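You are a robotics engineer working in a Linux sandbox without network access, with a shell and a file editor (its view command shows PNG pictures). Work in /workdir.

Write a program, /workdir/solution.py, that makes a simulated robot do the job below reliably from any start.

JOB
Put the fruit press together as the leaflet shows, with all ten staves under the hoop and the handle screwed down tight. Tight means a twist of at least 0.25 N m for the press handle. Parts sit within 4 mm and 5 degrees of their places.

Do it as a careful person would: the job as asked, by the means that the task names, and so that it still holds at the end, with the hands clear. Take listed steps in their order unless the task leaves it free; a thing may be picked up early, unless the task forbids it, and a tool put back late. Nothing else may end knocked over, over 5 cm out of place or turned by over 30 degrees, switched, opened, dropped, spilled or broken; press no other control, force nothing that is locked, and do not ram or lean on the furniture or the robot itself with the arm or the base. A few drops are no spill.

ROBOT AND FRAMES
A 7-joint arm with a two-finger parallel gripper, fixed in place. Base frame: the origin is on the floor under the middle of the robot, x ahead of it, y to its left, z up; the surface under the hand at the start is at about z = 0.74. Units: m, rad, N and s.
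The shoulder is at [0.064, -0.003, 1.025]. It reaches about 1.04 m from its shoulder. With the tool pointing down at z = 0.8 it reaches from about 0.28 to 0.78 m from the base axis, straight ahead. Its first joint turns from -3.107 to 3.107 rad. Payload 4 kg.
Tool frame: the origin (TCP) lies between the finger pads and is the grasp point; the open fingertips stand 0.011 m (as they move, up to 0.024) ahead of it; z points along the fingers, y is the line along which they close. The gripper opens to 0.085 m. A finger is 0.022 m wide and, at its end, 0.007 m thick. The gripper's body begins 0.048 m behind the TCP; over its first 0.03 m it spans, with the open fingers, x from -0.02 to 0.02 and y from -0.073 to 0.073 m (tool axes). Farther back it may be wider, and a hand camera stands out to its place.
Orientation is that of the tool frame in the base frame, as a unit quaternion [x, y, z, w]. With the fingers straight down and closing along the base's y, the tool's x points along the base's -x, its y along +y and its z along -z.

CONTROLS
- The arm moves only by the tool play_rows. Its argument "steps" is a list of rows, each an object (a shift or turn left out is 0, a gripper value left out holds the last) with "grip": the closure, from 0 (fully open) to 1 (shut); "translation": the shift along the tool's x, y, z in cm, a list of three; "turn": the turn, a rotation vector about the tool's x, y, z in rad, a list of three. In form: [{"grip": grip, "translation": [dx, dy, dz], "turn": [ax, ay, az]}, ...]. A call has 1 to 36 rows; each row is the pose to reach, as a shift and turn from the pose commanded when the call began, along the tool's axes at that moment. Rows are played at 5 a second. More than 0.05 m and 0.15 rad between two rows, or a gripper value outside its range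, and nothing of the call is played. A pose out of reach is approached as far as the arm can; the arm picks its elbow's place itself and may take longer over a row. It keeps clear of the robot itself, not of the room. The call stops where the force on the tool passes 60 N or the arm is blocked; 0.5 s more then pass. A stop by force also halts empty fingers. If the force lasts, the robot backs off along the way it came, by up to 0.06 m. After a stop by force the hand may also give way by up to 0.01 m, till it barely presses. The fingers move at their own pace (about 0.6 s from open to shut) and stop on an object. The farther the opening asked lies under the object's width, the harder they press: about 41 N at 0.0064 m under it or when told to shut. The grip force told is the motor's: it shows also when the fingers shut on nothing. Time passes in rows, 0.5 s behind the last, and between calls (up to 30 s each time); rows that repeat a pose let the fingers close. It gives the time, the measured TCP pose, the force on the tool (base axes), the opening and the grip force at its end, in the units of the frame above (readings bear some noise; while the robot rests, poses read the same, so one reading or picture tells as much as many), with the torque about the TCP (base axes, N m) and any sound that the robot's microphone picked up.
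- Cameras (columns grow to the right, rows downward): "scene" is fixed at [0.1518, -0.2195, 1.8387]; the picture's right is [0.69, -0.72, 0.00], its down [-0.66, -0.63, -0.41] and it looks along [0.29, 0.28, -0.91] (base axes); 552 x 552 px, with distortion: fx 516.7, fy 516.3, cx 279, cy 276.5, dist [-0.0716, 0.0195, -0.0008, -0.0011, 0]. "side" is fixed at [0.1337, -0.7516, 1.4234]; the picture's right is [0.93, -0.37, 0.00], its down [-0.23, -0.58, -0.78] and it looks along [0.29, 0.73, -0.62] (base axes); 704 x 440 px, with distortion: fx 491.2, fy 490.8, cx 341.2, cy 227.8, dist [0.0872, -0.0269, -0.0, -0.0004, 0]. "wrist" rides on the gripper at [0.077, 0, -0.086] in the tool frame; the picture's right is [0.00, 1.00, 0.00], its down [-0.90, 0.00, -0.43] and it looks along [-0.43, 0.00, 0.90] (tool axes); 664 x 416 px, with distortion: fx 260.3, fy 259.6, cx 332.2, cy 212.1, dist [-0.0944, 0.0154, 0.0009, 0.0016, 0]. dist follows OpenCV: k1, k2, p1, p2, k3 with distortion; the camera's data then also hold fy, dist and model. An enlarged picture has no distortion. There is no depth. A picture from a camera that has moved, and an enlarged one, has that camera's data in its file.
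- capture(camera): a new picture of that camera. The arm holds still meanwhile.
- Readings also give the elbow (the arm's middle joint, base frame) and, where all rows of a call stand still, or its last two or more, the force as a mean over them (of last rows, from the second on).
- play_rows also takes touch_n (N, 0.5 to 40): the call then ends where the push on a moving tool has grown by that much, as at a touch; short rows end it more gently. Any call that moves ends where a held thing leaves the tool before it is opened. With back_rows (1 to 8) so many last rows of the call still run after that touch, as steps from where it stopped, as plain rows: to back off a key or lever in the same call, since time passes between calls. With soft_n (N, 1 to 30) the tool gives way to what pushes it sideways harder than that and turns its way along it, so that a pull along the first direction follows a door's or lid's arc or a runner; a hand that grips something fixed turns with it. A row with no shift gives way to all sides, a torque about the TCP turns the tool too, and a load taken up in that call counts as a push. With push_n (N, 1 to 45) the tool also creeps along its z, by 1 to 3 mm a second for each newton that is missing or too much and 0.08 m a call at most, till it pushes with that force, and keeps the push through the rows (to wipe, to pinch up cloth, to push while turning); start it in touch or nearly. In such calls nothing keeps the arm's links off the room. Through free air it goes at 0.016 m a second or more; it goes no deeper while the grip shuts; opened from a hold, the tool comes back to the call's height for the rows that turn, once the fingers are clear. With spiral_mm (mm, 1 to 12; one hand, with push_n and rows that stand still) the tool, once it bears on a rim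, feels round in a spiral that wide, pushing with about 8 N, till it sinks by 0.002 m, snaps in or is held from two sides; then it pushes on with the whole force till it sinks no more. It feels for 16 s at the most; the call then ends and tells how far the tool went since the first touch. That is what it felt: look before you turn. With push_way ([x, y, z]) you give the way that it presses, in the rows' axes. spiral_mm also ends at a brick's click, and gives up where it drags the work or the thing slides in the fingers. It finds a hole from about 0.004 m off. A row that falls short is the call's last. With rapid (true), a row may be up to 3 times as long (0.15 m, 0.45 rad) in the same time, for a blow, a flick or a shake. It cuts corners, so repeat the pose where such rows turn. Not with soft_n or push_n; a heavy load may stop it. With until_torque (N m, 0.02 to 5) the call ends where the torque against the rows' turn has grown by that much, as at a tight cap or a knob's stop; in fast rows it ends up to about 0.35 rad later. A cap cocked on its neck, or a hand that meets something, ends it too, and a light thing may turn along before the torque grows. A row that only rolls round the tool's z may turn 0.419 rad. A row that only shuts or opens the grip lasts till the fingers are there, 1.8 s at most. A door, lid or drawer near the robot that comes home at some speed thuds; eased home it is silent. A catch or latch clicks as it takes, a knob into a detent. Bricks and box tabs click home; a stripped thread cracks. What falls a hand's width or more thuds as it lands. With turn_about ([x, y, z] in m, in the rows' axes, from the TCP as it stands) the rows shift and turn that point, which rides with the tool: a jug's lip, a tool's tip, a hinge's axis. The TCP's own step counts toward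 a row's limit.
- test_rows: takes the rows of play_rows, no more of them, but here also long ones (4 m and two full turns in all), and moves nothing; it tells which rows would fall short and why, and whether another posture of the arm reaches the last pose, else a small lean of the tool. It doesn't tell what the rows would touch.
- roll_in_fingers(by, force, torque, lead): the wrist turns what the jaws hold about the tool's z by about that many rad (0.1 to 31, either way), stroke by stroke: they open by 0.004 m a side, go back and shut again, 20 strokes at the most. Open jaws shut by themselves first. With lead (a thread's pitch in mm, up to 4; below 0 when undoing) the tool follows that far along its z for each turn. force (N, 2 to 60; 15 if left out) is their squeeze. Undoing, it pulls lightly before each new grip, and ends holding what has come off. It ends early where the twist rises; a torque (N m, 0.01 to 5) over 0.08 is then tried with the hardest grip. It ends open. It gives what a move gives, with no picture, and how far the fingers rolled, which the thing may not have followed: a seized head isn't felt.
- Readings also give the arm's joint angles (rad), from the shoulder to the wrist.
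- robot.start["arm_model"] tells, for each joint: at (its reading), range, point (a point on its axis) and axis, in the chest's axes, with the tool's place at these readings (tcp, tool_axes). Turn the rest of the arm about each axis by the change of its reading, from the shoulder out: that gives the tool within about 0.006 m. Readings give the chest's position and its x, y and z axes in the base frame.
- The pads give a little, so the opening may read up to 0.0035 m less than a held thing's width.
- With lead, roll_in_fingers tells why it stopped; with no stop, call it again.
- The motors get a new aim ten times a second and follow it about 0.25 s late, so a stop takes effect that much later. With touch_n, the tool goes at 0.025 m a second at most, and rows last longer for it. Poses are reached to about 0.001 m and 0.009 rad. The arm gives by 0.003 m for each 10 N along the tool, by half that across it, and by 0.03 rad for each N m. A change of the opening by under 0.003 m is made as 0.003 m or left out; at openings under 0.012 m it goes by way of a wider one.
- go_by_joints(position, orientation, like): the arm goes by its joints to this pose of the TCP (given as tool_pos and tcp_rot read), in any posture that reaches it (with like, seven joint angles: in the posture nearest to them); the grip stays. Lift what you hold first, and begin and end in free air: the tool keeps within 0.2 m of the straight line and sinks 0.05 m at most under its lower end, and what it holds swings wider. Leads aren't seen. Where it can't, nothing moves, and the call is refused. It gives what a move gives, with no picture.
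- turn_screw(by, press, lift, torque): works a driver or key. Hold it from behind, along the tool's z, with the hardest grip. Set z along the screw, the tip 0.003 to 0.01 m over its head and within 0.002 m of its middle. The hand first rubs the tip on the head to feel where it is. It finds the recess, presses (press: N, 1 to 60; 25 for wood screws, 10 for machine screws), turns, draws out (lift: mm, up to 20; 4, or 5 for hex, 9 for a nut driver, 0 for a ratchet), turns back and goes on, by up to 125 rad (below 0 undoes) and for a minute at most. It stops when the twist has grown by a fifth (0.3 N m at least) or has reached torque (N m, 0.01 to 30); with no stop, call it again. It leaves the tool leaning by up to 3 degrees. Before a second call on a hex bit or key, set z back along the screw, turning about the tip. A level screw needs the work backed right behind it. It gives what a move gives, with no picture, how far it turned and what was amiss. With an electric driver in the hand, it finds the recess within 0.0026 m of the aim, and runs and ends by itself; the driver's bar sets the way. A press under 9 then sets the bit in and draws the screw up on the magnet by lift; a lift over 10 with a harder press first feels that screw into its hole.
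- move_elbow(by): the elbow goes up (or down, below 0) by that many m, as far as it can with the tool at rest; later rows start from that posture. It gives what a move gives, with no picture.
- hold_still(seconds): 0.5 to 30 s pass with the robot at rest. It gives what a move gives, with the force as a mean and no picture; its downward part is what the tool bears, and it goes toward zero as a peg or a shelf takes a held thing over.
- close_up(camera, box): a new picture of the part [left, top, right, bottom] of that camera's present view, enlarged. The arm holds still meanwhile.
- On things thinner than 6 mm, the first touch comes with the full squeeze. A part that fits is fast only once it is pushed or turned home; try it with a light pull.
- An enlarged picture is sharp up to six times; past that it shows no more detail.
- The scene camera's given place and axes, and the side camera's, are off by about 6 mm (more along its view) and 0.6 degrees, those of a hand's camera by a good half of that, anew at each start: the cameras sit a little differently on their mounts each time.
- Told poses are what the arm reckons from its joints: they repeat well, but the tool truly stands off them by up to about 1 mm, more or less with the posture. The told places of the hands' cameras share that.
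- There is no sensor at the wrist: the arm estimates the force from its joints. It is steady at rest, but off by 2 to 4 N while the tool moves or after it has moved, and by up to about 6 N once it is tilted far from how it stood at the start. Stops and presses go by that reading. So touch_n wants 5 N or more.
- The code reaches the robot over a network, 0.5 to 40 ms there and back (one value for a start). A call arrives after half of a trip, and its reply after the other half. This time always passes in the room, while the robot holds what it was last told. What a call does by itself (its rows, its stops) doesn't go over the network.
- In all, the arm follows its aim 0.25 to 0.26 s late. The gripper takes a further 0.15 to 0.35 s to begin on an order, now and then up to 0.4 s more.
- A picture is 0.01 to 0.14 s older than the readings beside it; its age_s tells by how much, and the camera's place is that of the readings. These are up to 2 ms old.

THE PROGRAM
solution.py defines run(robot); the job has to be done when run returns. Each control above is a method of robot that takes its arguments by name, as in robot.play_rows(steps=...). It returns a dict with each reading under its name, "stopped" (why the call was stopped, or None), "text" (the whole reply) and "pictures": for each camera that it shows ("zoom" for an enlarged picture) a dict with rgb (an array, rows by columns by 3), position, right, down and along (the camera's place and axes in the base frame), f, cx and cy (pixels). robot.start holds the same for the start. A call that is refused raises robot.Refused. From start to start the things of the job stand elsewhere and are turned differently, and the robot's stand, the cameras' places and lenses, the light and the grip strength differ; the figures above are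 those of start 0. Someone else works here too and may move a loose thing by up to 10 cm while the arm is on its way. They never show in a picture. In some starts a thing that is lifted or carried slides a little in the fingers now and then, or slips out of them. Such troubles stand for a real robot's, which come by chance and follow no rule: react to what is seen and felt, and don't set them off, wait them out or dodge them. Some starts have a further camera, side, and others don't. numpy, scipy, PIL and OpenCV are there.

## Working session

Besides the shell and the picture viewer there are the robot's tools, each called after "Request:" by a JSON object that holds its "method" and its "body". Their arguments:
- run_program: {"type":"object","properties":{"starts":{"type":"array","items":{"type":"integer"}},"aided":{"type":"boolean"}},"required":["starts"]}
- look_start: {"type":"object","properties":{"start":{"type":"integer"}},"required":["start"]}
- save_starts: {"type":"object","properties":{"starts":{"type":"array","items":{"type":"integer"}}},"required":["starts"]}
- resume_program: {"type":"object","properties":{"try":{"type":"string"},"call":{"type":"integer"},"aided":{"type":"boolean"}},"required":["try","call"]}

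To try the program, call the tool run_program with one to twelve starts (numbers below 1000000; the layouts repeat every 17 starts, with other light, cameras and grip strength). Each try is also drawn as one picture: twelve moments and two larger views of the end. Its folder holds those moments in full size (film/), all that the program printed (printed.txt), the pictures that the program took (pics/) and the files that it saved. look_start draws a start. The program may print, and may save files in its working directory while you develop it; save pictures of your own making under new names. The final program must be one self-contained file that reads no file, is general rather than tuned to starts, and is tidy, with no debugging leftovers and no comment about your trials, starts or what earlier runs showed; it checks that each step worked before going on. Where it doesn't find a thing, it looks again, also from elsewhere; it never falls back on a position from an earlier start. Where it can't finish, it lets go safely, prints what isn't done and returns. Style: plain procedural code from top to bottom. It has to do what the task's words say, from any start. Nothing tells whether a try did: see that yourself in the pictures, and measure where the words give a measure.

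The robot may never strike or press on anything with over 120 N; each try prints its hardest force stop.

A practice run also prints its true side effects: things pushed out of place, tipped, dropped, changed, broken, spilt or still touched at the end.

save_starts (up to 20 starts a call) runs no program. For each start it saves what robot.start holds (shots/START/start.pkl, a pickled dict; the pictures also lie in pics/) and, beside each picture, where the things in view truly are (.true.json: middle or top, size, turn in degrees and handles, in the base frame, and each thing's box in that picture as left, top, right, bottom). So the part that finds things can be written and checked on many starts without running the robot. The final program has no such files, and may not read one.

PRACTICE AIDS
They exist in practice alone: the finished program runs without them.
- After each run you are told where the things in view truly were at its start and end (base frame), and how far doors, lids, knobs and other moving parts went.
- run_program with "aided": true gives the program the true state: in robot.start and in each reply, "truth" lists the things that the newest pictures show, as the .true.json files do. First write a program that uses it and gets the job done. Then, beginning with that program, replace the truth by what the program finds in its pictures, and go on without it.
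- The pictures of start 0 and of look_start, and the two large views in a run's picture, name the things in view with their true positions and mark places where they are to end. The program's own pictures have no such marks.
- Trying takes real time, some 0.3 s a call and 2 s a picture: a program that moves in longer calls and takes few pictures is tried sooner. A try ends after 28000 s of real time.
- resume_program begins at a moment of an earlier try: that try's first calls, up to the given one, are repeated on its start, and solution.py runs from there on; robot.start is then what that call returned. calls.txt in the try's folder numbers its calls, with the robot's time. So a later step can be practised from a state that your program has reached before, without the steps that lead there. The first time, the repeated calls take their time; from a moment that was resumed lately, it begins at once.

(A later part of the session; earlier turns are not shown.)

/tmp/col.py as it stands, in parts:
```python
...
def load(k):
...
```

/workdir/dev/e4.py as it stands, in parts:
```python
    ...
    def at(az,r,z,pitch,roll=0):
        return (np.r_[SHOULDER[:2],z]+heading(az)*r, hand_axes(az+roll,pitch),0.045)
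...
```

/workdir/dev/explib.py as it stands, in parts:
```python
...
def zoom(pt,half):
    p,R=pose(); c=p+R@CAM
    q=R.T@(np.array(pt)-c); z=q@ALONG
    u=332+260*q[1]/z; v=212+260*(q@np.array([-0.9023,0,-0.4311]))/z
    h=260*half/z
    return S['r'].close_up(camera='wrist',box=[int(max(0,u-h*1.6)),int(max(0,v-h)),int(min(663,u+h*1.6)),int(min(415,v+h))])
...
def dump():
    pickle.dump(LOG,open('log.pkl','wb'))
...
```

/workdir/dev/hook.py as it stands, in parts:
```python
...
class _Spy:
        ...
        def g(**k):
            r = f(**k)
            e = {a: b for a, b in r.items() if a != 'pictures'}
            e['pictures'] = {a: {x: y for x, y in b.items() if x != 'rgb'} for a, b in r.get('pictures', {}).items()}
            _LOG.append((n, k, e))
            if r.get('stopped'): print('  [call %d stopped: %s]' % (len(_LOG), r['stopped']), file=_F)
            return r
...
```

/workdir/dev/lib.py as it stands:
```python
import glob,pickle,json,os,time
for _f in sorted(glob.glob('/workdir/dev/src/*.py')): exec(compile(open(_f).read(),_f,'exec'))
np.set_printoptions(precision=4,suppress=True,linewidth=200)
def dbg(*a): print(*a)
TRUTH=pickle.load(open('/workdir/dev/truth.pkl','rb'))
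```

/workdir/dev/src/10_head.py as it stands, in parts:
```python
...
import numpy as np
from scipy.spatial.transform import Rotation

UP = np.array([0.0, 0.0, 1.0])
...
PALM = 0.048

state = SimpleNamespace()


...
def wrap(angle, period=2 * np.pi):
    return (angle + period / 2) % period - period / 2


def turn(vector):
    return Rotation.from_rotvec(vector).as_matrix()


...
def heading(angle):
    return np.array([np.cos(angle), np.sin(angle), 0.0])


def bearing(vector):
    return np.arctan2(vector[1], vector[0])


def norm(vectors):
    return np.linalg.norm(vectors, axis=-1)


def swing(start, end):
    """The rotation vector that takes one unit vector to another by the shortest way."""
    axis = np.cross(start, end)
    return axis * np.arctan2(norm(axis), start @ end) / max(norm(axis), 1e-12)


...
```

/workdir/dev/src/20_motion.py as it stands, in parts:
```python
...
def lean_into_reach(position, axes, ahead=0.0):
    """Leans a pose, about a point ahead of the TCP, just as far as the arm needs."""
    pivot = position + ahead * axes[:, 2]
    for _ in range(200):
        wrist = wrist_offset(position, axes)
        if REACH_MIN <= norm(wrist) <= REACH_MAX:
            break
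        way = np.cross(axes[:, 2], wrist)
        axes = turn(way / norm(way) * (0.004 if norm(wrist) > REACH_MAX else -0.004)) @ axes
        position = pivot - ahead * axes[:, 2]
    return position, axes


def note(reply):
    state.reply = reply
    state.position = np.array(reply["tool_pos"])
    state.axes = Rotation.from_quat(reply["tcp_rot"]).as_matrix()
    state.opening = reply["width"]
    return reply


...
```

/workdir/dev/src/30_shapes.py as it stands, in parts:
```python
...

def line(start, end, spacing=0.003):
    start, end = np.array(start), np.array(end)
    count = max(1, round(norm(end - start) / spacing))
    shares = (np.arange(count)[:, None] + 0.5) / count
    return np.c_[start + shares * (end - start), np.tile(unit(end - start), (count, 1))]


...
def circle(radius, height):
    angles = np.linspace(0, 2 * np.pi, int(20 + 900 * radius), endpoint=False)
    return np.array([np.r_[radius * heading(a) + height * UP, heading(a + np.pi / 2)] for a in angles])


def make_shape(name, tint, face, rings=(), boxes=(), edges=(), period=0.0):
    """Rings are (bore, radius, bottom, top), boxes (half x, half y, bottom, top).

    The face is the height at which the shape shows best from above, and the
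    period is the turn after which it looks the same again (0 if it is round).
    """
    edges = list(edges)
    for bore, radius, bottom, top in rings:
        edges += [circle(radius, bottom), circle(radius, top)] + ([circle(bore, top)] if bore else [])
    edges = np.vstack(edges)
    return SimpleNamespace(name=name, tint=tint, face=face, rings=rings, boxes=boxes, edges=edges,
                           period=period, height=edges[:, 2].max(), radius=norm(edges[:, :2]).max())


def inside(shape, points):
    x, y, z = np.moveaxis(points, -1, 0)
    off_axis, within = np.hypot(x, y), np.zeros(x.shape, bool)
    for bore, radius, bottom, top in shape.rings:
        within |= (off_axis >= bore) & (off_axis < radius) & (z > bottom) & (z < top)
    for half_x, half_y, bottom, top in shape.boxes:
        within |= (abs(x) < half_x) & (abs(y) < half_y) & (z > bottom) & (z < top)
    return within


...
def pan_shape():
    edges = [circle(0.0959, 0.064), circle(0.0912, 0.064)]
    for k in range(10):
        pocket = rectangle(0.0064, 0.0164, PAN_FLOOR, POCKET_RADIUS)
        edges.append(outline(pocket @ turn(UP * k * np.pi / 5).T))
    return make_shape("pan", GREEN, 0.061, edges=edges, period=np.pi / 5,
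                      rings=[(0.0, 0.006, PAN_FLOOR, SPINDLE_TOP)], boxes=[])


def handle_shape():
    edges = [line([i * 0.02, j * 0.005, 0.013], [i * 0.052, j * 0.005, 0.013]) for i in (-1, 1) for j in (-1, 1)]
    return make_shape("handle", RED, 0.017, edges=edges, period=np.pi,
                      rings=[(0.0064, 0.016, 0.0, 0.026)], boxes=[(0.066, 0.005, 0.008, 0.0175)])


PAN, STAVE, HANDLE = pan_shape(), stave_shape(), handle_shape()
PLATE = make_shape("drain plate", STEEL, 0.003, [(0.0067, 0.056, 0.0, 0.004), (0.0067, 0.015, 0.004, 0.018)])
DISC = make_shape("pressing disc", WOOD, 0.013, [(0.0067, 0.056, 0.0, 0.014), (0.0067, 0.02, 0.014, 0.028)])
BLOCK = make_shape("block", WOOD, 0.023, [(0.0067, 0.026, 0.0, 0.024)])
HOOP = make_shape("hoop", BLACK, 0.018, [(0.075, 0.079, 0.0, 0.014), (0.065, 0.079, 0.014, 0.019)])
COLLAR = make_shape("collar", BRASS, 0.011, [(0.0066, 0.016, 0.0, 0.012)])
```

View /tmp/a.png

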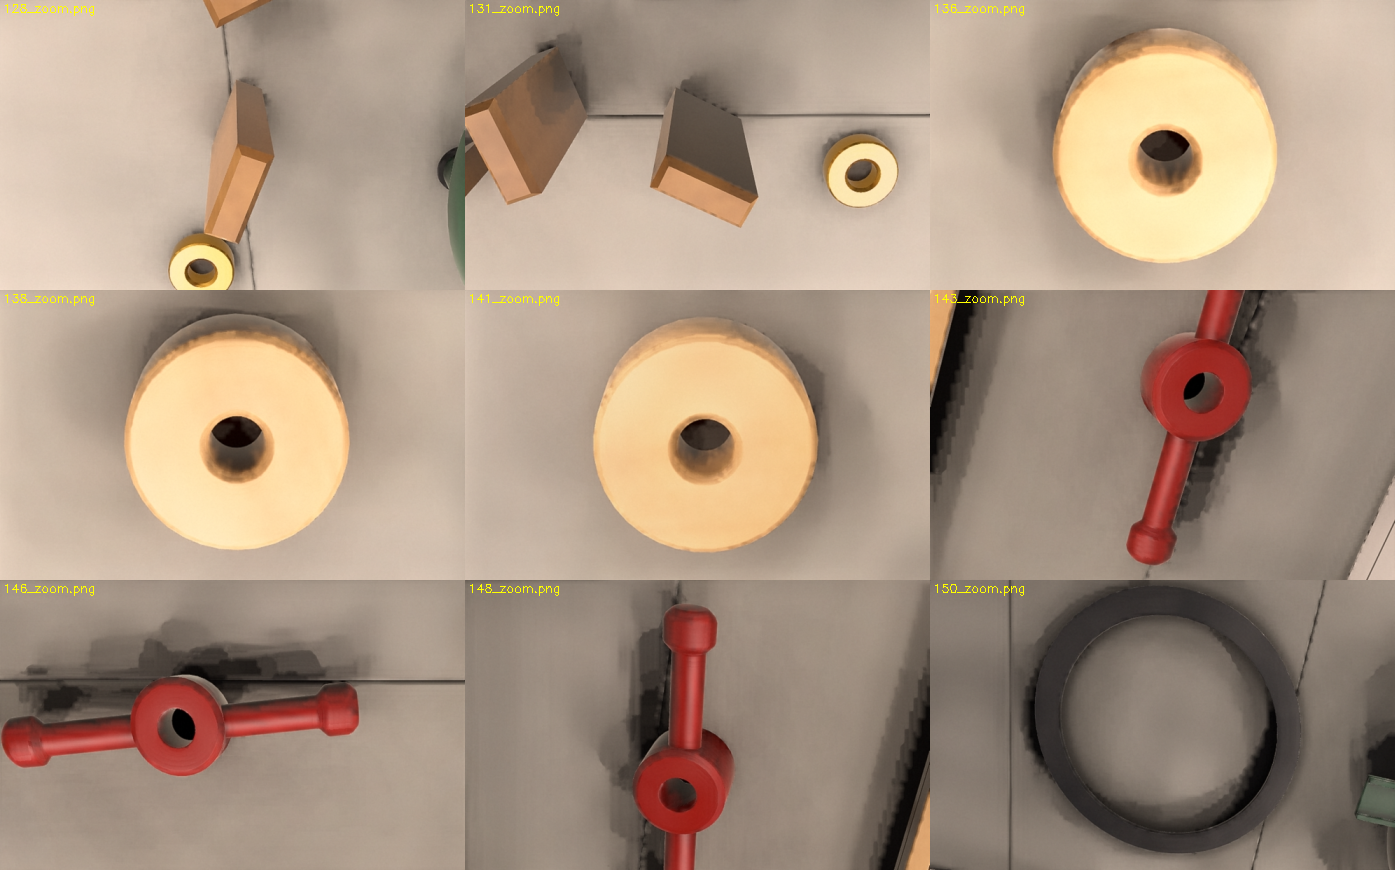

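```bash
cd /workdir/dev; python3 - <<'E'
s=open('src/10_head.py').read()
s=s.replace('''state = SimpleNamespace()
''','''CAMERA_CENTRE, CAMERA_FOCAL, PICTURE = np.array([332.0, 212.0]), 260.0, np.array([664.0, 416.0])

# The pan, with heights above the table.
PAN_FLOOR, SPINDLE_TOP, POCKET_RADIUS, POCKET_DEPTH = 0.059, 0.179, 0.066, 0.012

# Colours as log(red / green), log(green / blue) and log(green) against the table's: least and most.
WOOD = np.array([[0.08, 0.12, -1.2], [0.45, 0.55, 0.9]])
BRASS = np.array([[0.03, 0.42, -1.4], [0.40, 1.60, 0.9]])
RED = np.array([[0.50, -0.30, -2.5], [2.50, 0.50, 0.3]])
GREEN = np.array([[-2.0, -0.05, -2.5], [-0.20, 0.80, 0.2]])
BLACK = np.array([[-0.15, -0.30, -2.5], [0.10, 0.05, -0.6]])
STEEL = np.array([[-0.12, -0.30, -0.9], [0.05, -0.03, 1.2]])

state = SimpleNamespace()
''')
s=s.replace('''def swing(start''','''def unit(vectors):
    return vectors / np.maximum(norm(vectors), 1e-12)[..., None]


def swing(start''')
s=s.replace("return axis * np.arctan2(norm(axis), start @ end) / max(norm(axis), 1e-12)","return unit(axis) * np.arctan2(norm(axis), start @ end)")
s=s.replace("turn(way / norm(way) *","turn(unit(way) *")
open('src/10_head.py','w').write(s)
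s=open('src/30_shapes.py').read()
s=s.replace("edges += [circle(radius, bottom), circle(radius, top)] + ([circle(bore, top)] if bore else [])",
"edges += [circle(radius, bottom + BEVEL), circle(radius, top - BEVEL)]\n        edges += [circle(bore, top - BEVEL)] if bore else []")
s=s.replace("(z > bottom) & (z < top)\n    for half_x","(z > bottom) & (z < top - BEVEL)\n    for half_x")
s=s.replace("def line(start","BEVEL = 0.0006\n\n\ndef line(start")
s=s.replace("j * 0.005","j * 0.006").replace("(0.066, 0.005, 0.008, 0.0175)","(0.066, 0.004, 0.009, 0.017)").replace("i * 0.052","i * 0.05")
s=s.replace(", boxes=[])",")")
s+='''def hand_boxes(opening):
    """The room that the hand takes, as the low and high corners of boxes in (x, |y|, z) of the tool."""
    half, tip = opening / 2, fingertip(opening)
    return np.array([[[-0.011, half, tip - 0.02], [0.011, half + 0.008, tip]],
                     [[-0.011, half, tip - 0.036], [0.011, half + 0.02, tip - 0.02]],
                     [[-0.02, half, tip - 0.06], [0.02, half + 0.034, tip - 0.036]],
                     [[-0.02, 0.0, -0.1], [0.02, 0.074, -PALM]],
                     [[-0.038, 0.0, -0.14], [0.038, 0.038, -0.082]],
                     [[-0.06, 0.0, -0.11], [0.0, 0.018, -0.075]],
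                     [[0.065, 0.0, -0.14], [0.1, 0.022, -0.078]],
                     [[-0.047, 0.0, -0.38], [0.047, 0.047, -0.13]],
                     [[0.0, 0.0, -0.165], [0.08, 0.047, -0.13]]])


def fingertip(opening):
    """How far the fingertips stand ahead of the TCP."""
    return np.sqrt(0.05715 ** 2 - (opening / 2 - 0.0052) ** 2) - 0.0323


def distance_to_boxes(boxes, points):
    """Points are in tool axes; the distance is negative inside a box."""
    folded = np.stack([points[..., 0], abs(points[..., 1]), points[..., 2]], -1)[..., None, :]
    beyond = np.maximum(boxes[:, 0] - folded, folded - boxes[:, 1])
    return (norm(np.maximum(beyond, 0)) + np.minimum(beyond.max(-1), 0)).min(-1)


def make_thing(shape, position, axes):
    return SimpleNamespace(shape=shape, position=np.array(position, float), axes=axes, placed=False)


def to_world(frame, points):
    return frame.position + points @ frame.axes.T


def to_local(frame, points):
    return (points - frame.position) @ frame.axes


'''
open('src/30_shapes.py','w').write(s)
E
cat > src/40_vision.py <<'E'
# ---------------------------------------------------------------- pictures

SIGHT_STEPS = np.r_[0.0008, 0.002, np.arange(0.004, 0.13, 0.004)]


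def make_view(picture):
    """A picture with its edges: their strength, and their direction as a doubled angle."""
    image = cv2.GaussianBlur(np.sqrt(picture["rgb"].astype(np.float32) + 4), (0, 0), 0.8)
    slopes = doubled_slopes(image)
    return SimpleNamespace(
        rgb=picture["rgb"], image=image, slopes=slopes, grain=np.sqrt(np.median(norm(slopes))) + 0.01,
        told=np.array(picture["position"]), focal=picture["f"], centre=np.array([picture["cx"], picture["cy"]]),
        told_axes=np.column_stack([picture["right"], picture["down"], picture["along"]]),
        hand=SimpleNamespace(position=state.position, axes=state.axes), opening=state.opening)


def doubled_slopes(image):
    dx, dy = (cv2.Sobel(image, cv2.CV_32F, k, 1 - k, scale=1 / 8) for k in (1, 0))
    return np.dstack([(dx * dx - dy * dy).sum(2), (2 * dx * dy).sum(2)])


def camera_of(view):
    """The true place and axes of the camera, with the error of its mount taken out."""
    return SimpleNamespace(position=view.told + view.told_axes @ state.mount[:3],
                           axes=view.told_axes @ turn(state.mount[3:]))


def project(view, points):
    local = to_local(camera_of(view), points)
    return (view.centre + view.focal * local[..., :2] / np.maximum(local[..., 2:], 1e-3)).astype(np.float32)


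def in_picture(view, pixels):
    return ((pixels > 2) & (pixels < np.array(view.rgb.shape[1::-1]) - 3)).all(-1)


def visible_edges(view, thing):
    """The points and directions of a thing's edges that nothing known hides from the camera."""
    eye = camera_of(view).position
    edges, local_eye = [thing.shape.edges], to_local(thing, eye)
    for _, radius, bottom, top in thing.shape.rings:
        if norm(local_eye[:2]) > radius and top - bottom > 0.008:
            for side in (-1, 1):
                flank = radius * heading(bearing(local_eye) + side * np.arccos(radius / norm(local_eye[:2])))
                edges.append(line(flank + bottom * UP, flank + top * UP))
    edges = np.vstack(edges)
    points, ways = to_world(thing, edges[:, :3]), edges[:, 3:] @ thing.axes.T
    sight = points[:, None] + unit(eye - points)[:, None] * SIGHT_STEPS[:, None]
    hidden = inside(thing.shape, to_local(thing, sight)).any(1) | ~in_picture(view, project(view, points))
    for other in state.things:
        if other is not thing and norm(other.position - thing.position) < 0.22:
            hidden |= inside(other.shape, to_local(other, sight[:, 1:])).any(1)
    sight = points[:, None] + (eye - points)[:, None] * np.linspace(0.02, 0.8, 30)[:, None]
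    hidden |= (distance_to_boxes(hand_boxes(view.opening)[:3], to_local(view.hand, sight)) < 0).any(1)
    return points[~hidden], ways[~hidden]


def find_edges(view, thing, reach):
    """Searches the picture across each visible edge point.

    Gives the points, the directions across them, the offsets that were tried,
    a weight for each offset at which an edge lies, and the size of a pixel there.
    """
    points, ways = visible_edges(view, thing)
    if not len(points):
        return None
    rays = points - camera_of(view).position
    across = unit(np.cross(rays, ways))
    offsets = np.linspace(-reach, reach, 2 * round(reach / 0.00012) + 1)
    pixels = project(view, points[:, None] + across[:, None] * offsets[:, None])
    angles = 2 * bearing((project(view, points + 0.002 * ways) - project(view, points)).T)
    slopes = cv2.remap(view.slopes, pixels, None, cv2.INTER_CUBIC)
    strength = np.sqrt(np.maximum(-slopes[..., 0] * np.cos(angles)[:, None]
                                  - slopes[..., 1] * np.sin(angles)[:, None], 0)) / view.grain
    peaks = (strength == maximum_filter1d(strength, 5)) & (strength > 2.0)
    peaks[:, [0, -1]] = False
    return points, across, offsets, peaks * strength / (strength + 5), np.median(norm(rays)) / view.focal


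def twist_rows(points, across, pivot):
    """How far edge points go across their edges for a shift and turn in a pivot's axes."""
    return np.c_[across @ pivot.axes, np.cross(points - pivot.position, across) @ pivot.axes]


def displace(thing, pivot, twist):
    rotation = turn(pivot.axes @ twist[3:])
    thing.position = pivot.position + pivot.axes @ twist[:3] + rotation @ (thing.position - pivot.position)
    thing.axes = rotation @ thing.axes


def search(views, thing, pivot, slack, tolerance):
    """Moves a thing to the best of many poses within the slack (three shifts, three turns)."""
    reach = min(max(slack[:3]) + max(slack[3:]) * 0.05, 0.02) + 2 * tolerance
    twists = np.random.default_rng(0).uniform(-1, 1, (3000, 6)) * slack
    twists[:1000] *= 0.35
    scores = np.zeros(len(twists))
    for found in filter(None, (find_edges(view, thing, reach) for view in views)):
        points, across, offsets, weights, _ = found
        nearness = np.zeros_like(weights)
        for shift in range(-int(tolerance / 0.00006), int(tolerance / 0.00006) + 1):
            fall = np.exp(-0.5 * (shift * 0.00012 / tolerance) ** 2)
            nearness = np.maximum(nearness, np.roll(np.pad(weights, ((0, 0), (0, 40))), shift, 1)[:, :-40] * fall)
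        moves = twist_rows(points, across, pivot) @ twists.T
        columns = np.clip(np.rint((moves + reach) / (offsets[1] - offsets[0])), 0, len(offsets) - 1)
        scores += np.take_along_axis(nearness, columns.astype(int), 1).sum(0)
    displace(thing, pivot, twists[np.argmax(scores)])


def refine(views, thing, pivot, slack, tolerances, mount_slack=0.0):
    """Draws a thing's edges onto those in the pictures; gives the share that meet one."""
    scale = np.r_[slack, np.array([1, 1, 1, 3, 3, 3]) * mount_slack]
    gone = np.zeros(12)
    for tolerance in tolerances:
        rows, misses, trusts, hits = [np.zeros((0, 12))], [[]], [[]], [[]]
        for view in views:
            found = find_edges(view, thing, 3 * tolerance + 0.001)
            if found:
                points, across, offsets, weights, pixel = found
                spread = max(tolerance, 0.7 * pixel)
                weights = weights * np.exp(-0.5 * (offsets / spread) ** 2)
                rows.append(np.c_[twist_rows(points, across, pivot), -twist_rows(points, across, camera_of(view))])
                misses.append(offsets[weights.argmax(1)])
                trusts.append(weights.max(1) / spread ** 2)
                hits.append((weights.max(1) > 0) & (abs(misses[-1]) < 1.5 * spread))
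        rows, misses, trusts = np.vstack(rows) * scale, np.concatenate(misses), np.concatenate(trusts)
        step = np.linalg.solve(rows.T * trusts @ rows + np.eye(12), rows.T * trusts @ misses - gone)
        gone += step
        displace(thing, pivot, (step * scale)[:6])
        state.mount = state.mount + (step * scale)[6:]
    return np.concatenate(hits).sum() / max(len(misses), 30)


def level_pivot(thing):
    return SimpleNamespace(position=thing.position.copy(), axes=np.eye(3))


def locate(views, thing, shift, spin):
    """Finds a thing that rests within so much shift and spin of where it was thought to be."""
    slack = np.array([shift, shift, 0, 0, 0, spin if thing.shape.period else 0])
    search(views, thing, level_pivot(thing), slack, max(0.0005, shift / 7))
    return refine(views, thing, level_pivot(thing), slack, [0.0008, 0.0005, 0.0004])


E
cat > src/50_survey.py <<'E'
# ------------------------------------------------------------------ survey

CELL, MAP_CORNER, MAP_SIZE = 0.002, np.array([0.08, -0.75]), (520, 780)


def cell_points(rows, columns, height):
    return np.c_[MAP_CORNER + CELL * np.c_[columns, rows], np.full(len(rows), state.table + height)]


def flatten(view, height):
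    """A picture laid onto a level plane at a height above the table, and the cells that it covers."""
    camera = camera_of(view)
    lens = np.array([[view.focal, 0, view.centre[0]], [0, view.focal, view.centre[1]], [0, 0, 1]])
    corner = np.r_[MAP_CORNER, state.table + height] - camera.position
    warp = lens @ camera.axes.T @ np.column_stack([[CELL, 0, 0], [0, CELL, 0], corner])
    flat = cv2.warpPerspective(view.image, warp, MAP_SIZE, flags=cv2.INTER_LINEAR | cv2.WARP_INVERSE_MAP)
    rows, columns = np.ogrid[:MAP_SIZE[1], :MAP_SIZE[0]]
    ahead = warp[2, 0] * columns + warp[2, 1] * rows + warp[2, 2] > 0.05
    near = np.hypot(corner[0] + CELL * columns, corner[1] + CELL * rows) < -1.1 * corner[2]
    return flat, (cv2.erode(flat[..., 0], np.ones((5, 5))) > 1.9) & ahead & near


def table_colour(views):
    flats = [flatten(view, 0.0) for view in views]
    middle = norm(cell_points(*np.indices(MAP_SIZE[::-1]).reshape(2, -1), 0.0)[:, :2] - [0.6, 0.0]) < 0.35
    return np.median(np.vstack([flat[covered & middle.reshape(covered.shape)] for flat, covered in flats]), 0)


def has_tint(pixels, tint):
    red, green, blue = np.moveaxis(2 * np.log(np.maximum(pixels, 1) / state.white), -1, 0)
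    colour = np.stack([red - green, green - blue, green], -1)
    return ((colour > tint[0]) & (colour < tint[1])).all(-1)


def focus(views, height, tint):
    """The colour and the edges that all views agree on at one height."""
    total, count = np.zeros(MAP_SIZE[::-1] + (3,), np.float32), np.zeros(MAP_SIZE[::-1], np.float32)
    for view in views:
        flat, covered = flatten(view, height)
        slopes = doubled_slopes(flat)[covered]
        slopes /= norm(slopes)[:, None] + (5 * view.grain) ** 2
        total[covered] += np.c_[has_tint(flat[covered], tint), slopes]
        count += covered
    return total / (count[..., None] + 0.5)


def template(shape, axes, height):
    """What a shape in this attitude, resting on the table, looks like at a height."""
    thing = make_thing(shape, UP * -(shape.edges[:, :3] @ axes[2]).min(), axes)
    points, ways = to_world(thing, shape.edges[:, :3]), shape.edges[:, 3:] @ axes.T
    half = int(abs(points[:, :2]).max() / CELL) + 8
    kernel = np.zeros((2 * half + 1, 2 * half + 1, 3), np.float32)
    level = abs(points[:, 2] - height) < 0.0035
    columns, rows = (np.rint(points[level, :2] / CELL).astype(int) + half).T
    angles = 2 * bearing(ways[level].T)
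    np.add.at(kernel, (rows, columns), -np.c_[0 * angles, np.cos(angles), np.sin(angles)] / len(angles))
    rows, columns = np.indices(kernel.shape[:2])
    grid = np.dstack([(columns - half) * CELL, (rows - half) * CELL, np.full(rows.shape, height - 0.001)])
    face = inside(shape, to_local(thing, grid))
    kernel[..., 0] = face / face.sum()
    return kernel, thing.position


def proposals(views, shape, attitude, height, count):
    """The likeliest places for a shape, best first."""
    plane = focus(views, height, shape.tint)
    yaws = np.arange(0, shape.period or 0.1, min(0.2, 0.005 / shape.radius) if shape.period else 1)
    scores = []
    for yaw in yaws:
        kernel, origin = template(shape, turn(UP * yaw) @ attitude, height)
        colour, *edges = (cv2.filter2D(plane[..., k], -1, kernel[..., k]) for k in range(3))
        scores.append(colour * np.maximum(edges[0] + edges[1], 0))
    best = np.max(scores, 0)
    rows, columns = np.nonzero((best == cv2.dilate(best, np.ones((13, 13)))) & (best > 0.01))
    order = np.argsort(-best[rows, columns])[:count]
    things = []
    for row, column, point in zip(rows[order], columns[order], cell_points(rows[order], columns[order], 0.0)):
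        yaw = yaws[np.argmax([score[row, column] for score in scores])]
        things.append(make_thing(shape, point + origin, turn(UP * yaw) @ attitude))
        things[-1].score = best[row, column]
    return things


E
sed -i 's/^from scipy.spatial.transform/from scipy.ndimage import maximum_filter1d\nfrom scipy.spatial.transform/' src/10_head.py
python3 - <<'E'
s=open('/workdir/dev/src/30_shapes.py').read()
s=s.replace("rings=[(0.0, 0.006, PAN_FLOOR, SPINDLE_TOP)])","rings=[(0.0, 0.006, PAN_FLOOR, SPINDLE_TOP)], boxes=[(0.042, 0.042, 0.03, PAN_FLOOR)])")
s=s.replace('GREEN, 0.061','GREEN, 0.0595')
open('/workdir/dev/src/30_shapes.py','w').write(s)
E
cat >> lib.py <<'E'
def load_views(d,sel=None,fmin=0):
    """views of a run folder, by call number"""
    st,L=pickle.load(open(d+'/log.pkl','rb')); V={}
    for f in sorted(glob.glob(d+'/pics/*zoom.png')):
        n=int(os.path.basename(f).split('_')[0])
        if sel is not None and n not in sel: continue
        j=json.load(open(f[:-3]+'json'))
        if j['f']<fmin: continue
        j['rgb']=cv2.imread(f)[:,:,::-1]; note(L[n-1][2]); V[n]=make_view(j)
    return V
def survey_views(k): return list(load_views(glob.glob(f'/workdir/runs/00[78]_start{k}')[0],fmin=350).values())
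def overlay(v,things,g=0.7,sc=1.0):
    im=(255*(v.rgb[:,:,::-1]/255.)**g).astype(np.uint8); im=cv2.resize(im,None,fx=sc,fy=sc,interpolation=cv2.INTER_CUBIC)
    for t in things:
        for u in (project(v,visible_edges(v,t)[0])+0.5)*sc-0.5: cv2.circle(im,(int(u[0]*16),int(u[1]*16)),14,(255,0,255),-1,cv2.LINE_AA,4)
    return im
def tile(ims,cols,out='/tmp/a.png'):
    H=max(i.shape[0] for i in ims);W=max(i.shape[1] for i in ims); M=np.zeros((-(-len(ims)//cols)*H,cols*W,3),np.uint8)
    for k,i in enumerate(ims): M[k//cols*H:k//cols*H+i.shape[0],k%cols*W:k%cols*W+i.shape[1]]=i
    cv2.imwrite(out,M)
state.mount=np.zeros(6); state.table=0.74; state.things=[]
NAMES={'oak stave':STAVE,'drain plate':PLATE,'pressing disc':DISC,'pressure block':BLOCK,'basket hoop':HOOP,'thrust collar':COLLAR}
E
cat > /tmp/t1.py <<'E'
exec(open('/workdir/dev/lib.py').read())
import sys
out={}
for k in map(int,sys.argv[1:]):
    t0=time.time(); state.mount=np.zeros(6); state.table=0.74; state.things=[]
    V=survey_views(k); state.white=table_colour(V)
    P=proposals(V,PAN,np.eye(3),PAN.face,3); pan=P[0]
    q=locate(V,pan,0.005,0.1)
    q2=refine(V,pan,level_pivot(pan),np.array([3,3,3,0,0,30])*1e-3,[0.002,0.0015,0.001,0.001,0.0007,0.0005,0.0005],0.004)
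    print(k,[round(float(p.score),2) for p in P],pan.position,round(bearing(pan.axes[:,0]),3),round(q,2),round(q2,2),state.mount*1000,round(time.time()-t0,1),round(V[0].grain,3))
    out[k]=(pan.position,pan.axes,state.mount,state.white)
    pickle.dump(out[k],open(f'/tmp/pan{k}.pkl','wb'))
E
python3 /tmp/t1.py 0 1 2 3 4 5 6 7 8 9 10 11 12 13 14 15 16
```

```text
Traceback (most recent call last):
  File "/tmp/t1.py", line 6, in <module>
    V=survey_views(k); state.white=table_colour(V)
  File "<string>", line 16, in survey_views
  File "<string>", line 14, in load_views
  File "/workdir/dev/src/20_motion.py", line 40, in note
    state.position = np.array(reply["tool_pos"])
                              ~~~~~^^^^^^^^^^^^
KeyError: 'tool_pos'
```

```bash
cd /workdir/dev; python3 - <<'E'
import pickle
st,L=pickle.load(open('../runs/007_start0/log.pkl','rb'))
for i,l in enumerate(L[:8]): print(i+1,l[0],list(l[2].keys())[:6])
print(L[1][2]['text'])
E
head -8 ../runs/007_start0/calls.txt
sed -i "s/note(L\[n-1\]\[2\])/note([l[2] for l in L[:n] if 'tool_pos' in l[2]][-1])/" lib.py;  python3 /tmp/t1.py 0 1 2 3 4 5 6 7 8 9 10 11 12 13 14 15 16
```

```text
1 play_rows ['stopped', 'text', 't', 'tool_pos', 'tcp_rot', 'ft_force']
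2 close_up ['stopped', 'text', '1.48 times; it has an f, cx and cy of its own', 'pictures']
3 close_up ['stopped', 'text', '1.49 times; it has an f, cx and cy of its own', 'pictures']
4 close_up ['stopped', 'text', '1.08 times; it has an f, cx and cy of its own', 'pictures']
5 play_rows ['stopped', 'text', 't', 'tool_pos', 'tcp_rot', 'ft_force']
6 close_up ['stopped', 'text', '1.48 times; it has an f, cx and cy of its own', 'pictures']
7 close_up ['stopped', 'text', '1.49 times; it has an f, cx and cy of its own', 'pictures']
8 close_up ['stopped', 'text', '1.08 times; it has an f, cx and cy of its own', 'pictures']
1.48 times; it has an f, cx and cy of its own
1 3.9 s play_rows
2 3.9 s close_up
3 4.0 s close_up
4 4.0 s close_up
5 5.8 s play_rows
6 5.8 s close_up
7 5.8 s close_up
8 5.8 s close_upTraceback (most recent call last):
  File "/tmp/t1.py", line 7, in <module>
    P=proposals(V,PAN,np.eye(3),PAN.face,3); pan=P[0]
                                                 ~^^^
IndexError: list index out of range
```

```bash
cd /workdir/dev; python3 - <<'E'
s=open('lib.py').read()
s=s.replace('''    for f in sorted(glob.glob(d+'/pics/*zoom.png')):
        n=int(os.path.basename(f).split('_')[0])
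''','''    for f,n in zip(sorted(glob.glob(d+'/pics/*zoom.png'),key=lambda f:int(os.path.basename(f).split('_')[0])),[i+1 for i,l in enumerate(L) if l[0]=='close_up']):
''')
open('lib.py','w').write(s)
E
cat > /tmp/t2.py <<'E'
exec(open('/workdir/dev/lib.py').read())
V=survey_views(0); state.white=table_colour(V); print(state.white)
pl=focus(V,0.0595,GREEN); print(pl.max((0,1)))
for v in V[1:6]:
    flat,c=flatten(v,0.0595); r,cc=int((-0.05+0.75)/CELL),int((0.5214-0.08)/CELL)
    if c[r+15,cc]:
        x=2*np.log(flat[r+15,cc]/state.white); print(x[0]-x[1],x[1]-x[2],x[1])
k,o=template(PAN,np.eye(3),0.0595); print(k.sum((0,1)),o)
E
python3 /tmp/t2.py
```

```text
[11.6088 10.9632 10.2196]
[0.9333 0.8845 0.8667]
-0.55952656 0.19584334 -0.5569631
-0.41018838 0.13083339 -0.37673342
-0.3545657 0.11014417 -0.41930154
[1. 0. 0.] [-0.    -0.    -0.059]
```

```bash
cd /workdir/dev; sed -i 's/UP \* -(shape.edges\[:, :3\] @ axes\[2\]).min(), axes)/-UP * min(0.0, (shape.edges[:, :3] @ axes[2]).min()), axes)/' src/50_survey.py; python3 /tmp/t1.py 0 1 2 3 4 5 6 7 8 9 10 11 12 13 14 15 16
```

```text
0 [0.6, 0.18, 0.18] [ 0.5224 -0.0495  0.7394] 0.313 0.76 0.96 [-1.595  -0.7817  5.2239 -1.504   2.784  -0.2759] 3.8 0.041
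1 [0.53, 0.17, 0.17] [ 0.5224 -0.0999  0.7391] 0.316 0.68 0.95 [-6.9454  0.3035 -3.4982  2.2211  4.4078 -3.6173] 3.6 0.054
2 [0.61, 0.19, 0.19] [ 0.5711 -0.1528  0.7377] 0.311 0.82 0.95 [-1.7757 -3.325  -2.1848  3.7019  1.2736 -2.4839] 3.8 0.065
3 [0.43, 0.17, 0.05] [ 0.5749 -0.0992  0.738 ] 0.314 0.55 0.86 [-1.4303  0.4796 -3.8332 -2.1844 -3.4111 -4.5525] 3.7 0.071
4 [0.54, 0.18, 0.18] [ 0.5729 -0.0485  0.7398] 0.314 0.72 0.92 [ 0.9142 -1.5695  3.2519 -5.3781  1.4385  9.8277] 3.8 0.063
5 [0.49, 0.16, 0.16] [ 0.5239 -0.0999  0.7391] 0.315 0.72 0.94 [-2.5119 -0.0134 -1.9905 -3.6976 -0.7815 -2.9129] 4.0 0.057
6 [0.52, 0.18, 0.18] [ 0.573  -0.0535  0.7395] 0.313 0.7 0.89 [ 3.2131  1.002   1.065  -0.9801 -2.4239 10.7572] 4.0 0.068
7 [0.45, 0.19, 0.17] [ 0.5748 -0.0947  0.7388] 0.317 0.67 0.69 [-0.1875  2.0575  1.3127  4.0357 -0.1829 -3.5554] 4.1 0.046
8 [0.5, 0.18, 0.17] [ 0.5211 -0.0004  0.7398] 0.313 0.66 0.97 [-1.3612 -0.6367  0.0314  7.3799 -0.8701  2.054 ] 4.5 0.058
9 [0.38, 0.15, 0.05] [0.5222 0.0476 0.7394] 0.312 0.65 0.94 [ 2.51    2.7008 -0.9364 -3.4673 -1.0948  6.224 ] 4.3 0.096
10 [0.46, 0.17, 0.16] [ 0.524  -0.1516  0.7382] 0.314 0.65 0.93 [-2.871  -3.7292 -1.4023 -2.7328 -2.8347  7.3196] 4.9 0.047
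11 [0.42, 0.17, 0.17] [ 0.5761 -0.2001  0.7482] 0.314 0.55 0.75 [-0.1061 -1.2493 -2.5267 -9.7703 -2.7754  2.4179] 4.7 0.044
12 [0.59, 0.06, 0.05] [ 0.5723 -0.1057  0.738 ] 0.308 0.72 0.95 [ 7.9388 -1.9889  0.6058  2.5135 -9.9179  7.0911] 4.6 0.07
13 [0.58, 0.18, 0.05] [ 0.5724 -0.3006  0.7395] 0.317 0.87 0.96 [-5.9483 -1.7239 -0.0581  0.4907  4.6826 -3.8142] 4.6 0.069
14 [0.38, 0.16, 0.16] [ 0.5758 -0.0986  0.7396] 0.314 0.58 0.75 [ 4.1536  2.5203 -3.3359  4.7694 -6.0171 -3.3459] 4.8 0.112
15 [0.59, 0.18, 0.06] [ 0.5731 -0.1009  0.7391] 0.314 0.76 0.97 [-1.8218 -0.9594  4.1597 -3.5438 -3.9158 -7.256 ] 4.9 0.037
16 [0.36, 0.16, 0.05] [ 0.5705 -0.1991  0.7438] 0.31 0.58 0.64 [ 3.8602 -0.0281  0.5217 -4.5128 -4.7672  1.6698] 4.4 0.09
```

```bash
cd /workdir/dev; sed -i 's/misses.append(offsets\[weights.argmax(1)\])/misses.append(weights ** 2 @ offsets \/ ((weights ** 2).sum(1) + 1e-30))/' src/40_vision.py; sed -i 's/\[0.002,0.0015,0.001,0.001,0.0007,0.0005,0.0005\]/np.geomspace(0.005,0.0005,16)/' /tmp/t1.py; python3 /tmp/t1.py 0 3 7 11 14 16 12 1
```

```text
0 [0.6, 0.18, 0.18] [ 0.5224 -0.0495  0.7394] 0.313 0.79 0.97 [-1.6009 -0.7743  5.2268 -1.4659  2.7989 -0.2751] 7.0 0.041
3 [0.43, 0.17, 0.05] [ 0.5749 -0.0991  0.738 ] 0.314 0.56 0.87 [-1.3433  0.4635 -3.9027 -2.3373 -3.6307 -4.728 ] 6.9 0.071
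7 [0.45, 0.19, 0.17] [ 0.5736 -0.1017  0.7389] 0.315 0.69 0.95 [ 3.4242 -1.0307 -0.8644 -2.0426  6.9402 -0.6926] 7.0 0.046
11 [0.42, 0.17, 0.17] [ 0.5749 -0.1985  0.7396] 0.316 0.57 0.96 [-1.3326 -2.2814  8.0087 -4.8867 -1.1843  0.8782] 6.8 0.044
14 [0.38, 0.16, 0.16] [ 0.573  -0.0981  0.738 ] 0.314 0.59 0.92 [-0.5353  1.5181 -3.8546 -3.9657  4.5243  0.6923] 6.5 0.112
16 [0.36, 0.16, 0.05] [ 0.5724 -0.1982  0.7381] 0.312 0.6 0.93 [-1.5161 -2.1462 10.2552  4.3294  6.7061  4.4991] 7.3 0.09
12 [0.59, 0.06, 0.05] [ 0.5723 -0.1057  0.738 ] 0.308 0.74 0.96 [  8.0271  -2.0399   0.5945   2.4328 -10.0171   7.1345] 6.6 0.07
1 [0.53, 0.17, 0.17] [ 0.5224 -0.0999  0.7391] 0.315 0.71 0.96 [-6.9213  0.2796 -3.4931  2.1782  4.3738 -3.5902] 6.9 0.054
```

```bash
cd /workdir/dev; cat > /tmp/t3.py <<'E'
exec(open('/workdir/dev/lib.py').read())
import sys
for k in map(int,sys.argv[1:]):
    t0=time.time(); V=survey_views(k)
    p,a,state.mount,state.white=pickle.load(open(f'/tmp/pan{k}.pkl','rb')); state.table=p[2]
    pan=make_thing(PAN,p,a); state.things=[pan]
    tr=[(NAMES[t['name']],np.array(t['centre']),np.radians(t['yaw'])) for t in TRUTH[k]]
    line_=[]
    for sh,n in ((STAVE,10),(PLATE,1),(DISC,1),(BLOCK,2),(HOOP,1),(COLLAR,1),(HANDLE,1)):
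        P=proposals(V,sh,np.eye(3),sh.face,n+3); good=[];bad=[];err=[]
        for i,t in enumerate(P):
            q=locate(V,t,0.003,0.2)
            m=[x for x in tr if x[0] is sh and norm(x[1][:2]-t.position[:2])<0.008]
            if m or (sh is HANDLE and i==0):
                good.append((t.score,q))
                if m: err.append(np.r_[(t.position-m[0][1])[:2]*1000,np.degrees(wrap(bearing(t.axes[:,0])-m[0][2],np.pi)) if sh.period else 0])
            else: bad.append((t.score,q))
        line_.append('%s %d/%d g(%.2f %.2f) b(%.2f %.2f) e%s'%(sh.name[:5],len(good),n,*np.min(good or [(0,0)],0),*np.max(bad or [(0,0)],0),np.abs(err or [0]).max(0).round(1) if sh is STAVE else np.abs(err or [0]).max().round(1)))
    print(k,round(time.time()-t0),' | '.join(line_),flush=True)
E
(python3 /tmp/t3.py 0 1 2 3 4 5 6 7 8 > /tmp/o1 &  python3 /tmp/t3.py 9 10 11 12 13 14 15 16 > /tmp/o2; wait); cat /tmp/o1 /tmp/o2
```

```text
0 25 stave 10/10 g(0.36 0.79) b(0.25 0.52) e[1.  1.5 0.6] | drain 1/1 g(0.65 0.96) b(0.45 0.37) e0.5 | press 1/1 g(0.51 0.91) b(0.11 0.43) e0.6 | block 2/2 g(0.50 0.91) b(0.59 0.58) e2.1 | hoop 1/1 g(0.53 0.80) b(0.02 0.50) e1.4 | colla 1/1 g(0.54 0.95) b(0.03 0.54) e0.7 | handl 0/1 g(0.00 0.00) b(0.00 0.00) e0
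1 24 stave 10/10 g(0.24 0.77) b(0.28 0.56) e[1.7 2.  1.7] | drain 1/1 g(0.63 0.93) b(0.38 0.34) e0.9 | press 1/1 g(0.43 0.90) b(0.11 0.43) e1.8 | block 2/2 g(0.54 0.93) b(0.47 0.67) e1.2 | hoop 1/1 g(0.51 0.80) b(0.02 0.47) e1.5 | colla 1/1 g(0.74 0.97) b(0.08 0.50) e1.1 | handl 0/1 g(0.00 0.00) b(0.00 0.00) e0
2 23 stave 9/10 g(0.35 0.77) b(0.35 0.50) e[1.7 2.8 1.2] | drain 1/1 g(0.68 0.90) b(0.42 0.36) e2.8 | press 1/1 g(0.43 0.86) b(0.12 0.43) e4.7 | block 2/2 g(0.66 0.90) b(0.55 0.57) e1.4 | hoop 1/1 g(0.58 0.79) b(0.02 0.48) e3.7 | colla 1/1 g(0.70 0.93) b(0.09 0.48) e3.3 | handl 0/1 g(0.00 0.00) b(0.00 0.00) e0
3 20 stave 9/10 g(0.24 0.69) b(0.36 0.38) e[3.7 3.9 0.9] | drain 1/1 g(0.59 0.80) b(0.33 0.34) e2.4 | press 1/1 g(0.59 0.83) b(0.11 0.41) e2.3 | block 2/2 g(0.56 0.80) b(0.63 0.59) e4.2 | hoop 1/1 g(0.44 0.72) b(0.03 0.26) e4.2 | colla 1/1 g(0.53 0.88) b(0.08 0.41) e2.8 | handl 0/1 g(0.00 0.00) b(0.00 0.00) e0
4 25 stave 10/10 g(0.31 0.86) b(0.25 0.49) e[2.1 3.4 0.8] | drain 1/1 g(0.62 0.95) b(0.37 0.41) e1.3 | press 1/1 g(0.47 0.90) b(0.11 0.38) e1.7 | block 2/2 g(0.69 0.94) b(0.53 0.60) e3.3 | hoop 1/1 g(0.46 0.77) b(0.02 0.28) e1.9 | colla 1/1 g(0.64 0.90) b(0.06 0.51) e0.3 | handl 0/1 g(0.00 0.00) b(0.00 0.00) e0
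5 25 stave 9/10 g(0.32 0.83) b(0.32 0.57) e[2.5 1.7 1.6] | drain 1/1 g(0.60 0.89) b(0.38 0.41) e2.6 | press 1/1 g(0.45 0.94) b(0.11 0.45) e3.3 | block 2/2 g(0.71 0.93) b(0.47 0.62) e1.8 | hoop 1/1 g(0.48 0.81) b(0.02 0.45) e3.1 | colla 1/1 g(0.56 0.91) b(0.09 0.40) e2.8 | handl 0/1 g(0.00 0.00) b(0.00 0.00) e0
6 23 stave 10/10 g(0.30 0.82) b(0.25 0.54) e[2.6 2.8 2.2] | drain 1/1 g(0.57 0.93) b(0.43 0.48) e3.5 | press 1/1 g(0.48 0.91) b(0.11 0.38) e4.6 | block 2/2 g(0.71 0.85) b(0.57 0.64) e1.8 | hoop 1/1 g(0.47 0.81) b(0.03 0.31) e4.3 | colla 1/1 g(0.70 0.89) b(0.06 0.43) e4.3 | handl 0/1 g(0.00 0.00) b(0.00 0.00) e0
7 24 stave 10/10 g(0.25 0.75) b(0.35 0.51) e[2.8 2.  0.8] | drain 1/1 g(0.62 0.91) b(0.39 0.41) e2.9 | press 1/1 g(0.48 0.88) b(0.12 0.42) e3.1 | block 2/2 g(0.62 0.93) b(0.59 0.61) e1.2 | hoop 1/1 g(0.54 0.81) b(0.03 0.34) e2.8 | colla 1/1 g(0.68 0.93) b(0.08 0.54) e3.0 | handl 0/1 g(0.00 0.00) b(0.00 0.00) e0
8 20 stave 10/10 g(0.29 0.87) b(0.30 0.58) e[1.  0.8 0.7] | drain 1/1 g(0.62 0.91) b(0.43 0.35) e1.2 | press 1/1 g(0.49 0.93) b(0.11 0.42) e1.2 | block 2/2 g(0.62 0.94) b(0.54 0.61) e0.6 | hoop 1/1 g(0.55 0.82) b(0.02 0.50) e0.7 | colla 1/1 g(0.58 0.94) b(0.04 0.39) e1.9 | handl 0/1 g(0.00 0.00) b(0.00 0.00) e0
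9 27 stave 10/10 g(0.21 0.66) b(0.28 0.59) e[2.1 2.8 1.1] | drain 1/1 g(0.60 0.95) b(0.21 0.40) e2.4 | press 1/1 g(0.56 0.92) b(0.10 0.42) e2.9 | block 2/2 g(0.67 0.95) b(0.63 0.60) e1.4 | hoop 1/1 g(0.44 0.80) b(0.02 0.49) e2.8 | colla 1/1 g(0.63 0.96) b(0.11 0.50) e2.8 | handl 0/1 g(0.00 0.00) b(0.00 0.00) e0
10 23 stave 10/10 g(0.28 0.79) b(0.31 0.51) e[3.8 1.3 0.8] | drain 1/1 g(0.34 0.92) b(0.40 0.36) e2.0 | press 1/1 g(0.53 0.88) b(0.12 0.42) e2.5 | block 2/2 g(0.59 0.88) b(0.64 0.58) e2.2 | hoop 1/1 g(0.51 0.75) b(0.02 0.45) e3.2 | colla 1/1 g(0.66 0.94) b(0.08 0.46) e3.1 | handl 0/1 g(0.00 0.00) b(0.00 0.00) e0
11 24 stave 9/10 g(0.34 0.88) b(0.30 0.54) e[3.5 3.2 1.2] | drain 1/1 g(0.59 0.88) b(0.40 0.40) e3.3 | press 1/1 g(0.43 0.94) b(0.12 0.44) e4.3 | block 2/2 g(0.66 0.90) b(0.54 0.63) e3.3 | hoop 1/1 g(0.54 0.83) b(0.03 0.31) e4.2 | colla 1/1 g(0.56 0.95) b(0.11 0.55) e3.0 | handl 0/1 g(0.00 0.00) b(0.00 0.00) e0
12 24 stave 9/10 g(0.35 0.76) b(0.32 0.59) e[4.  5.8 0.9] | drain 1/1 g(0.61 0.87) b(0.43 0.49) e5.8 | press 1/1 g(0.46 0.89) b(0.14 0.42) e7.3 | block 2/2 g(0.39 0.90) b(0.48 0.59) e4.2 | hoop 1/1 g(0.49 0.78) b(0.02 0.34) e6.3 | colla 1/1 g(0.67 0.92) b(0.07 0.61) e5.2 | handl 0/1 g(0.00 0.00) b(0.00 0.00) e0
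13 23 stave 10/10 g(0.25 0.82) b(0.28 0.46) e[1.1 1.2 1.3] | drain 1/1 g(0.56 0.96) b(0.27 0.45) e2.5 | press 1/1 g(0.41 0.90) b(0.10 0.38) e1.7 | block 2/2 g(0.61 0.91) b(0.42 0.65) e1.3 | hoop 1/1 g(0.46 0.79) b(0.03 0.43) e1.8 | colla 1/1 g(0.40 0.91) b(0.11 0.49) e1.6 | handl 0/1 g(0.00 0.00) b(0.00 0.00) e0
14 24 stave 10/10 g(0.23 0.74) b(0.38 0.45) e[1.7 3.2 1.6] | drain 1/1 g(0.61 0.86) b(0.28 0.37) e1.0 | press 1/1 g(0.43 0.84) b(0.10 0.38) e1.4 | block 2/2 g(0.60 0.78) b(0.47 0.56) e3.3 | hoop 1/1 g(0.38 0.75) b(0.02 0.27) e2.6 | colla 1/1 g(0.46 0.94) b(0.06 0.56) e1.4 | handl 0/1 g(0.00 0.00) b(0.00 0.00) e0
15 22 stave 10/10 g(0.29 0.89) b(0.30 0.54) e[1.8 0.9 1.7] | drain 1/1 g(0.67 0.94) b(0.41 0.51) e1.7 | press 1/1 g(0.56 0.92) b(0.13 0.43) e1.2 | block 2/2 g(0.69 0.95) b(0.66 0.60) e0.7 | hoop 1/1 g(0.56 0.81) b(0.03 0.35) e2.4 | colla 1/1 g(0.61 0.96) b(0.09 0.48) e1.3 | handl 0/1 g(0.00 0.00) b(0.00 0.00) e0
16 25 stave 10/10 g(0.31 0.71) b(0.28 0.52) e[1.6 2.4 1.5] | drain 1/1 g(0.57 0.94) b(0.36 0.41) e2.0 | press 1/1 g(0.38 0.88) b(0.11 0.43) e0.6 | block 2/2 g(0.68 0.82) b(0.42 0.64) e2.2 | hoop 1/1 g(0.50 0.75) b(0.02 0.37) e0.7 | colla 1/1 g(0.65 0.96) b(0.09 0.52) e1.0 | handl 0/1 g(0.00 0.00) b(0.00 0.00) e0
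```

```bash
cd /workdir/dev; cat > /tmp/t4.py <<'E'
exec(open('/workdir/dev/lib.py').read())
ims=[]
for k in (2,3,5,11,12):
    V=survey_views(k)
    p,a,state.mount,state.white=pickle.load(open(f'/tmp/pan{k}.pkl','rb')); state.table=p[2]
    P=proposals(V,STAVE,np.eye(3),STAVE.face,13)
    for t in TRUTH[k]:
        if t['name']=='oak stave' and min(norm(x.position[:2]-t['centre'][:2]) for x in P)>0.008:
            th=make_thing(STAVE,[*t['centre'][:2],state.table],turn(UP*np.radians(t['yaw'])))
            print(k,t['centre'],locate(V,th,0.005,0.1)); n=0
            for v in V:
                u=project(v,th.position+UP*0.09)
                if in_picture(v,u) and n<5:
                    im=cv2.copyMakeBorder(v.rgb[:,:,::-1].copy(),50,50,50,50,0); c=im[int(u[1]):int(u[1])+100,int(u[0]):int(u[0])+100]; ims.append(cv2.resize(c,None,fx=1.6,fy=1.6)); n+=1
            ims+= [np.zeros((160,160,3),np.uint8)]*(5-n)
    pl=focus(V,0.017,RED); print('red',pl[...,0].max())
    r=np.vstack([v.image[(v.image[...,0]>1.35*v.image[...,1])] for v in V]); x=2*np.log(r/state.white); print(np.percentile(np.c_[x[:,0]-x[:,1],x[:,1]-x[:,2],x[:,1]],[5,50,95],axis=0).T.ravel())
tile(ims,5)
k,o=template(HANDLE,np.eye(3),0.017); print(k.sum((0,1)))
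E
python3 /tmp/t4.py
```

```text
2 [0.678, 0.284, 0.787] 0.8389154704944178
red 0.90909094
[ 0.6509  0.8769  1.1638 -0.065  -0.0296  0.0264 -1.6781 -1.0176 -0.6786]
3 [0.682, 0.401, 0.787] 0.7130242825607064
red 0.9230769
[ 0.5948  0.8421  1.1833 -0.0646 -0.0244  0.0528 -1.5612 -0.9643 -0.6469]
5 [0.712, 0.421, 0.787] 0.8901601830663616
red 0.8888889
[ 0.6636  0.8036  1.0187 -0.0752 -0.0425  0.0435 -1.2044 -0.7567 -0.5037]
11 [0.604, 0.362, 0.787] 0.868020304568528
red 0.9230769
[ 0.5942  0.9272  1.2558 -0.0662 -0.0219  0.0552 -1.7342 -1.1469 -0.7481]
12 [0.671, 0.365, 0.787] 0.810204081632653
red 0.9230769
[ 0.6372  0.8484  1.2046 -0.0674 -0.0238  0.0517 -1.675  -1.0383 -0.655 ]
[1. 0. 0.]
```

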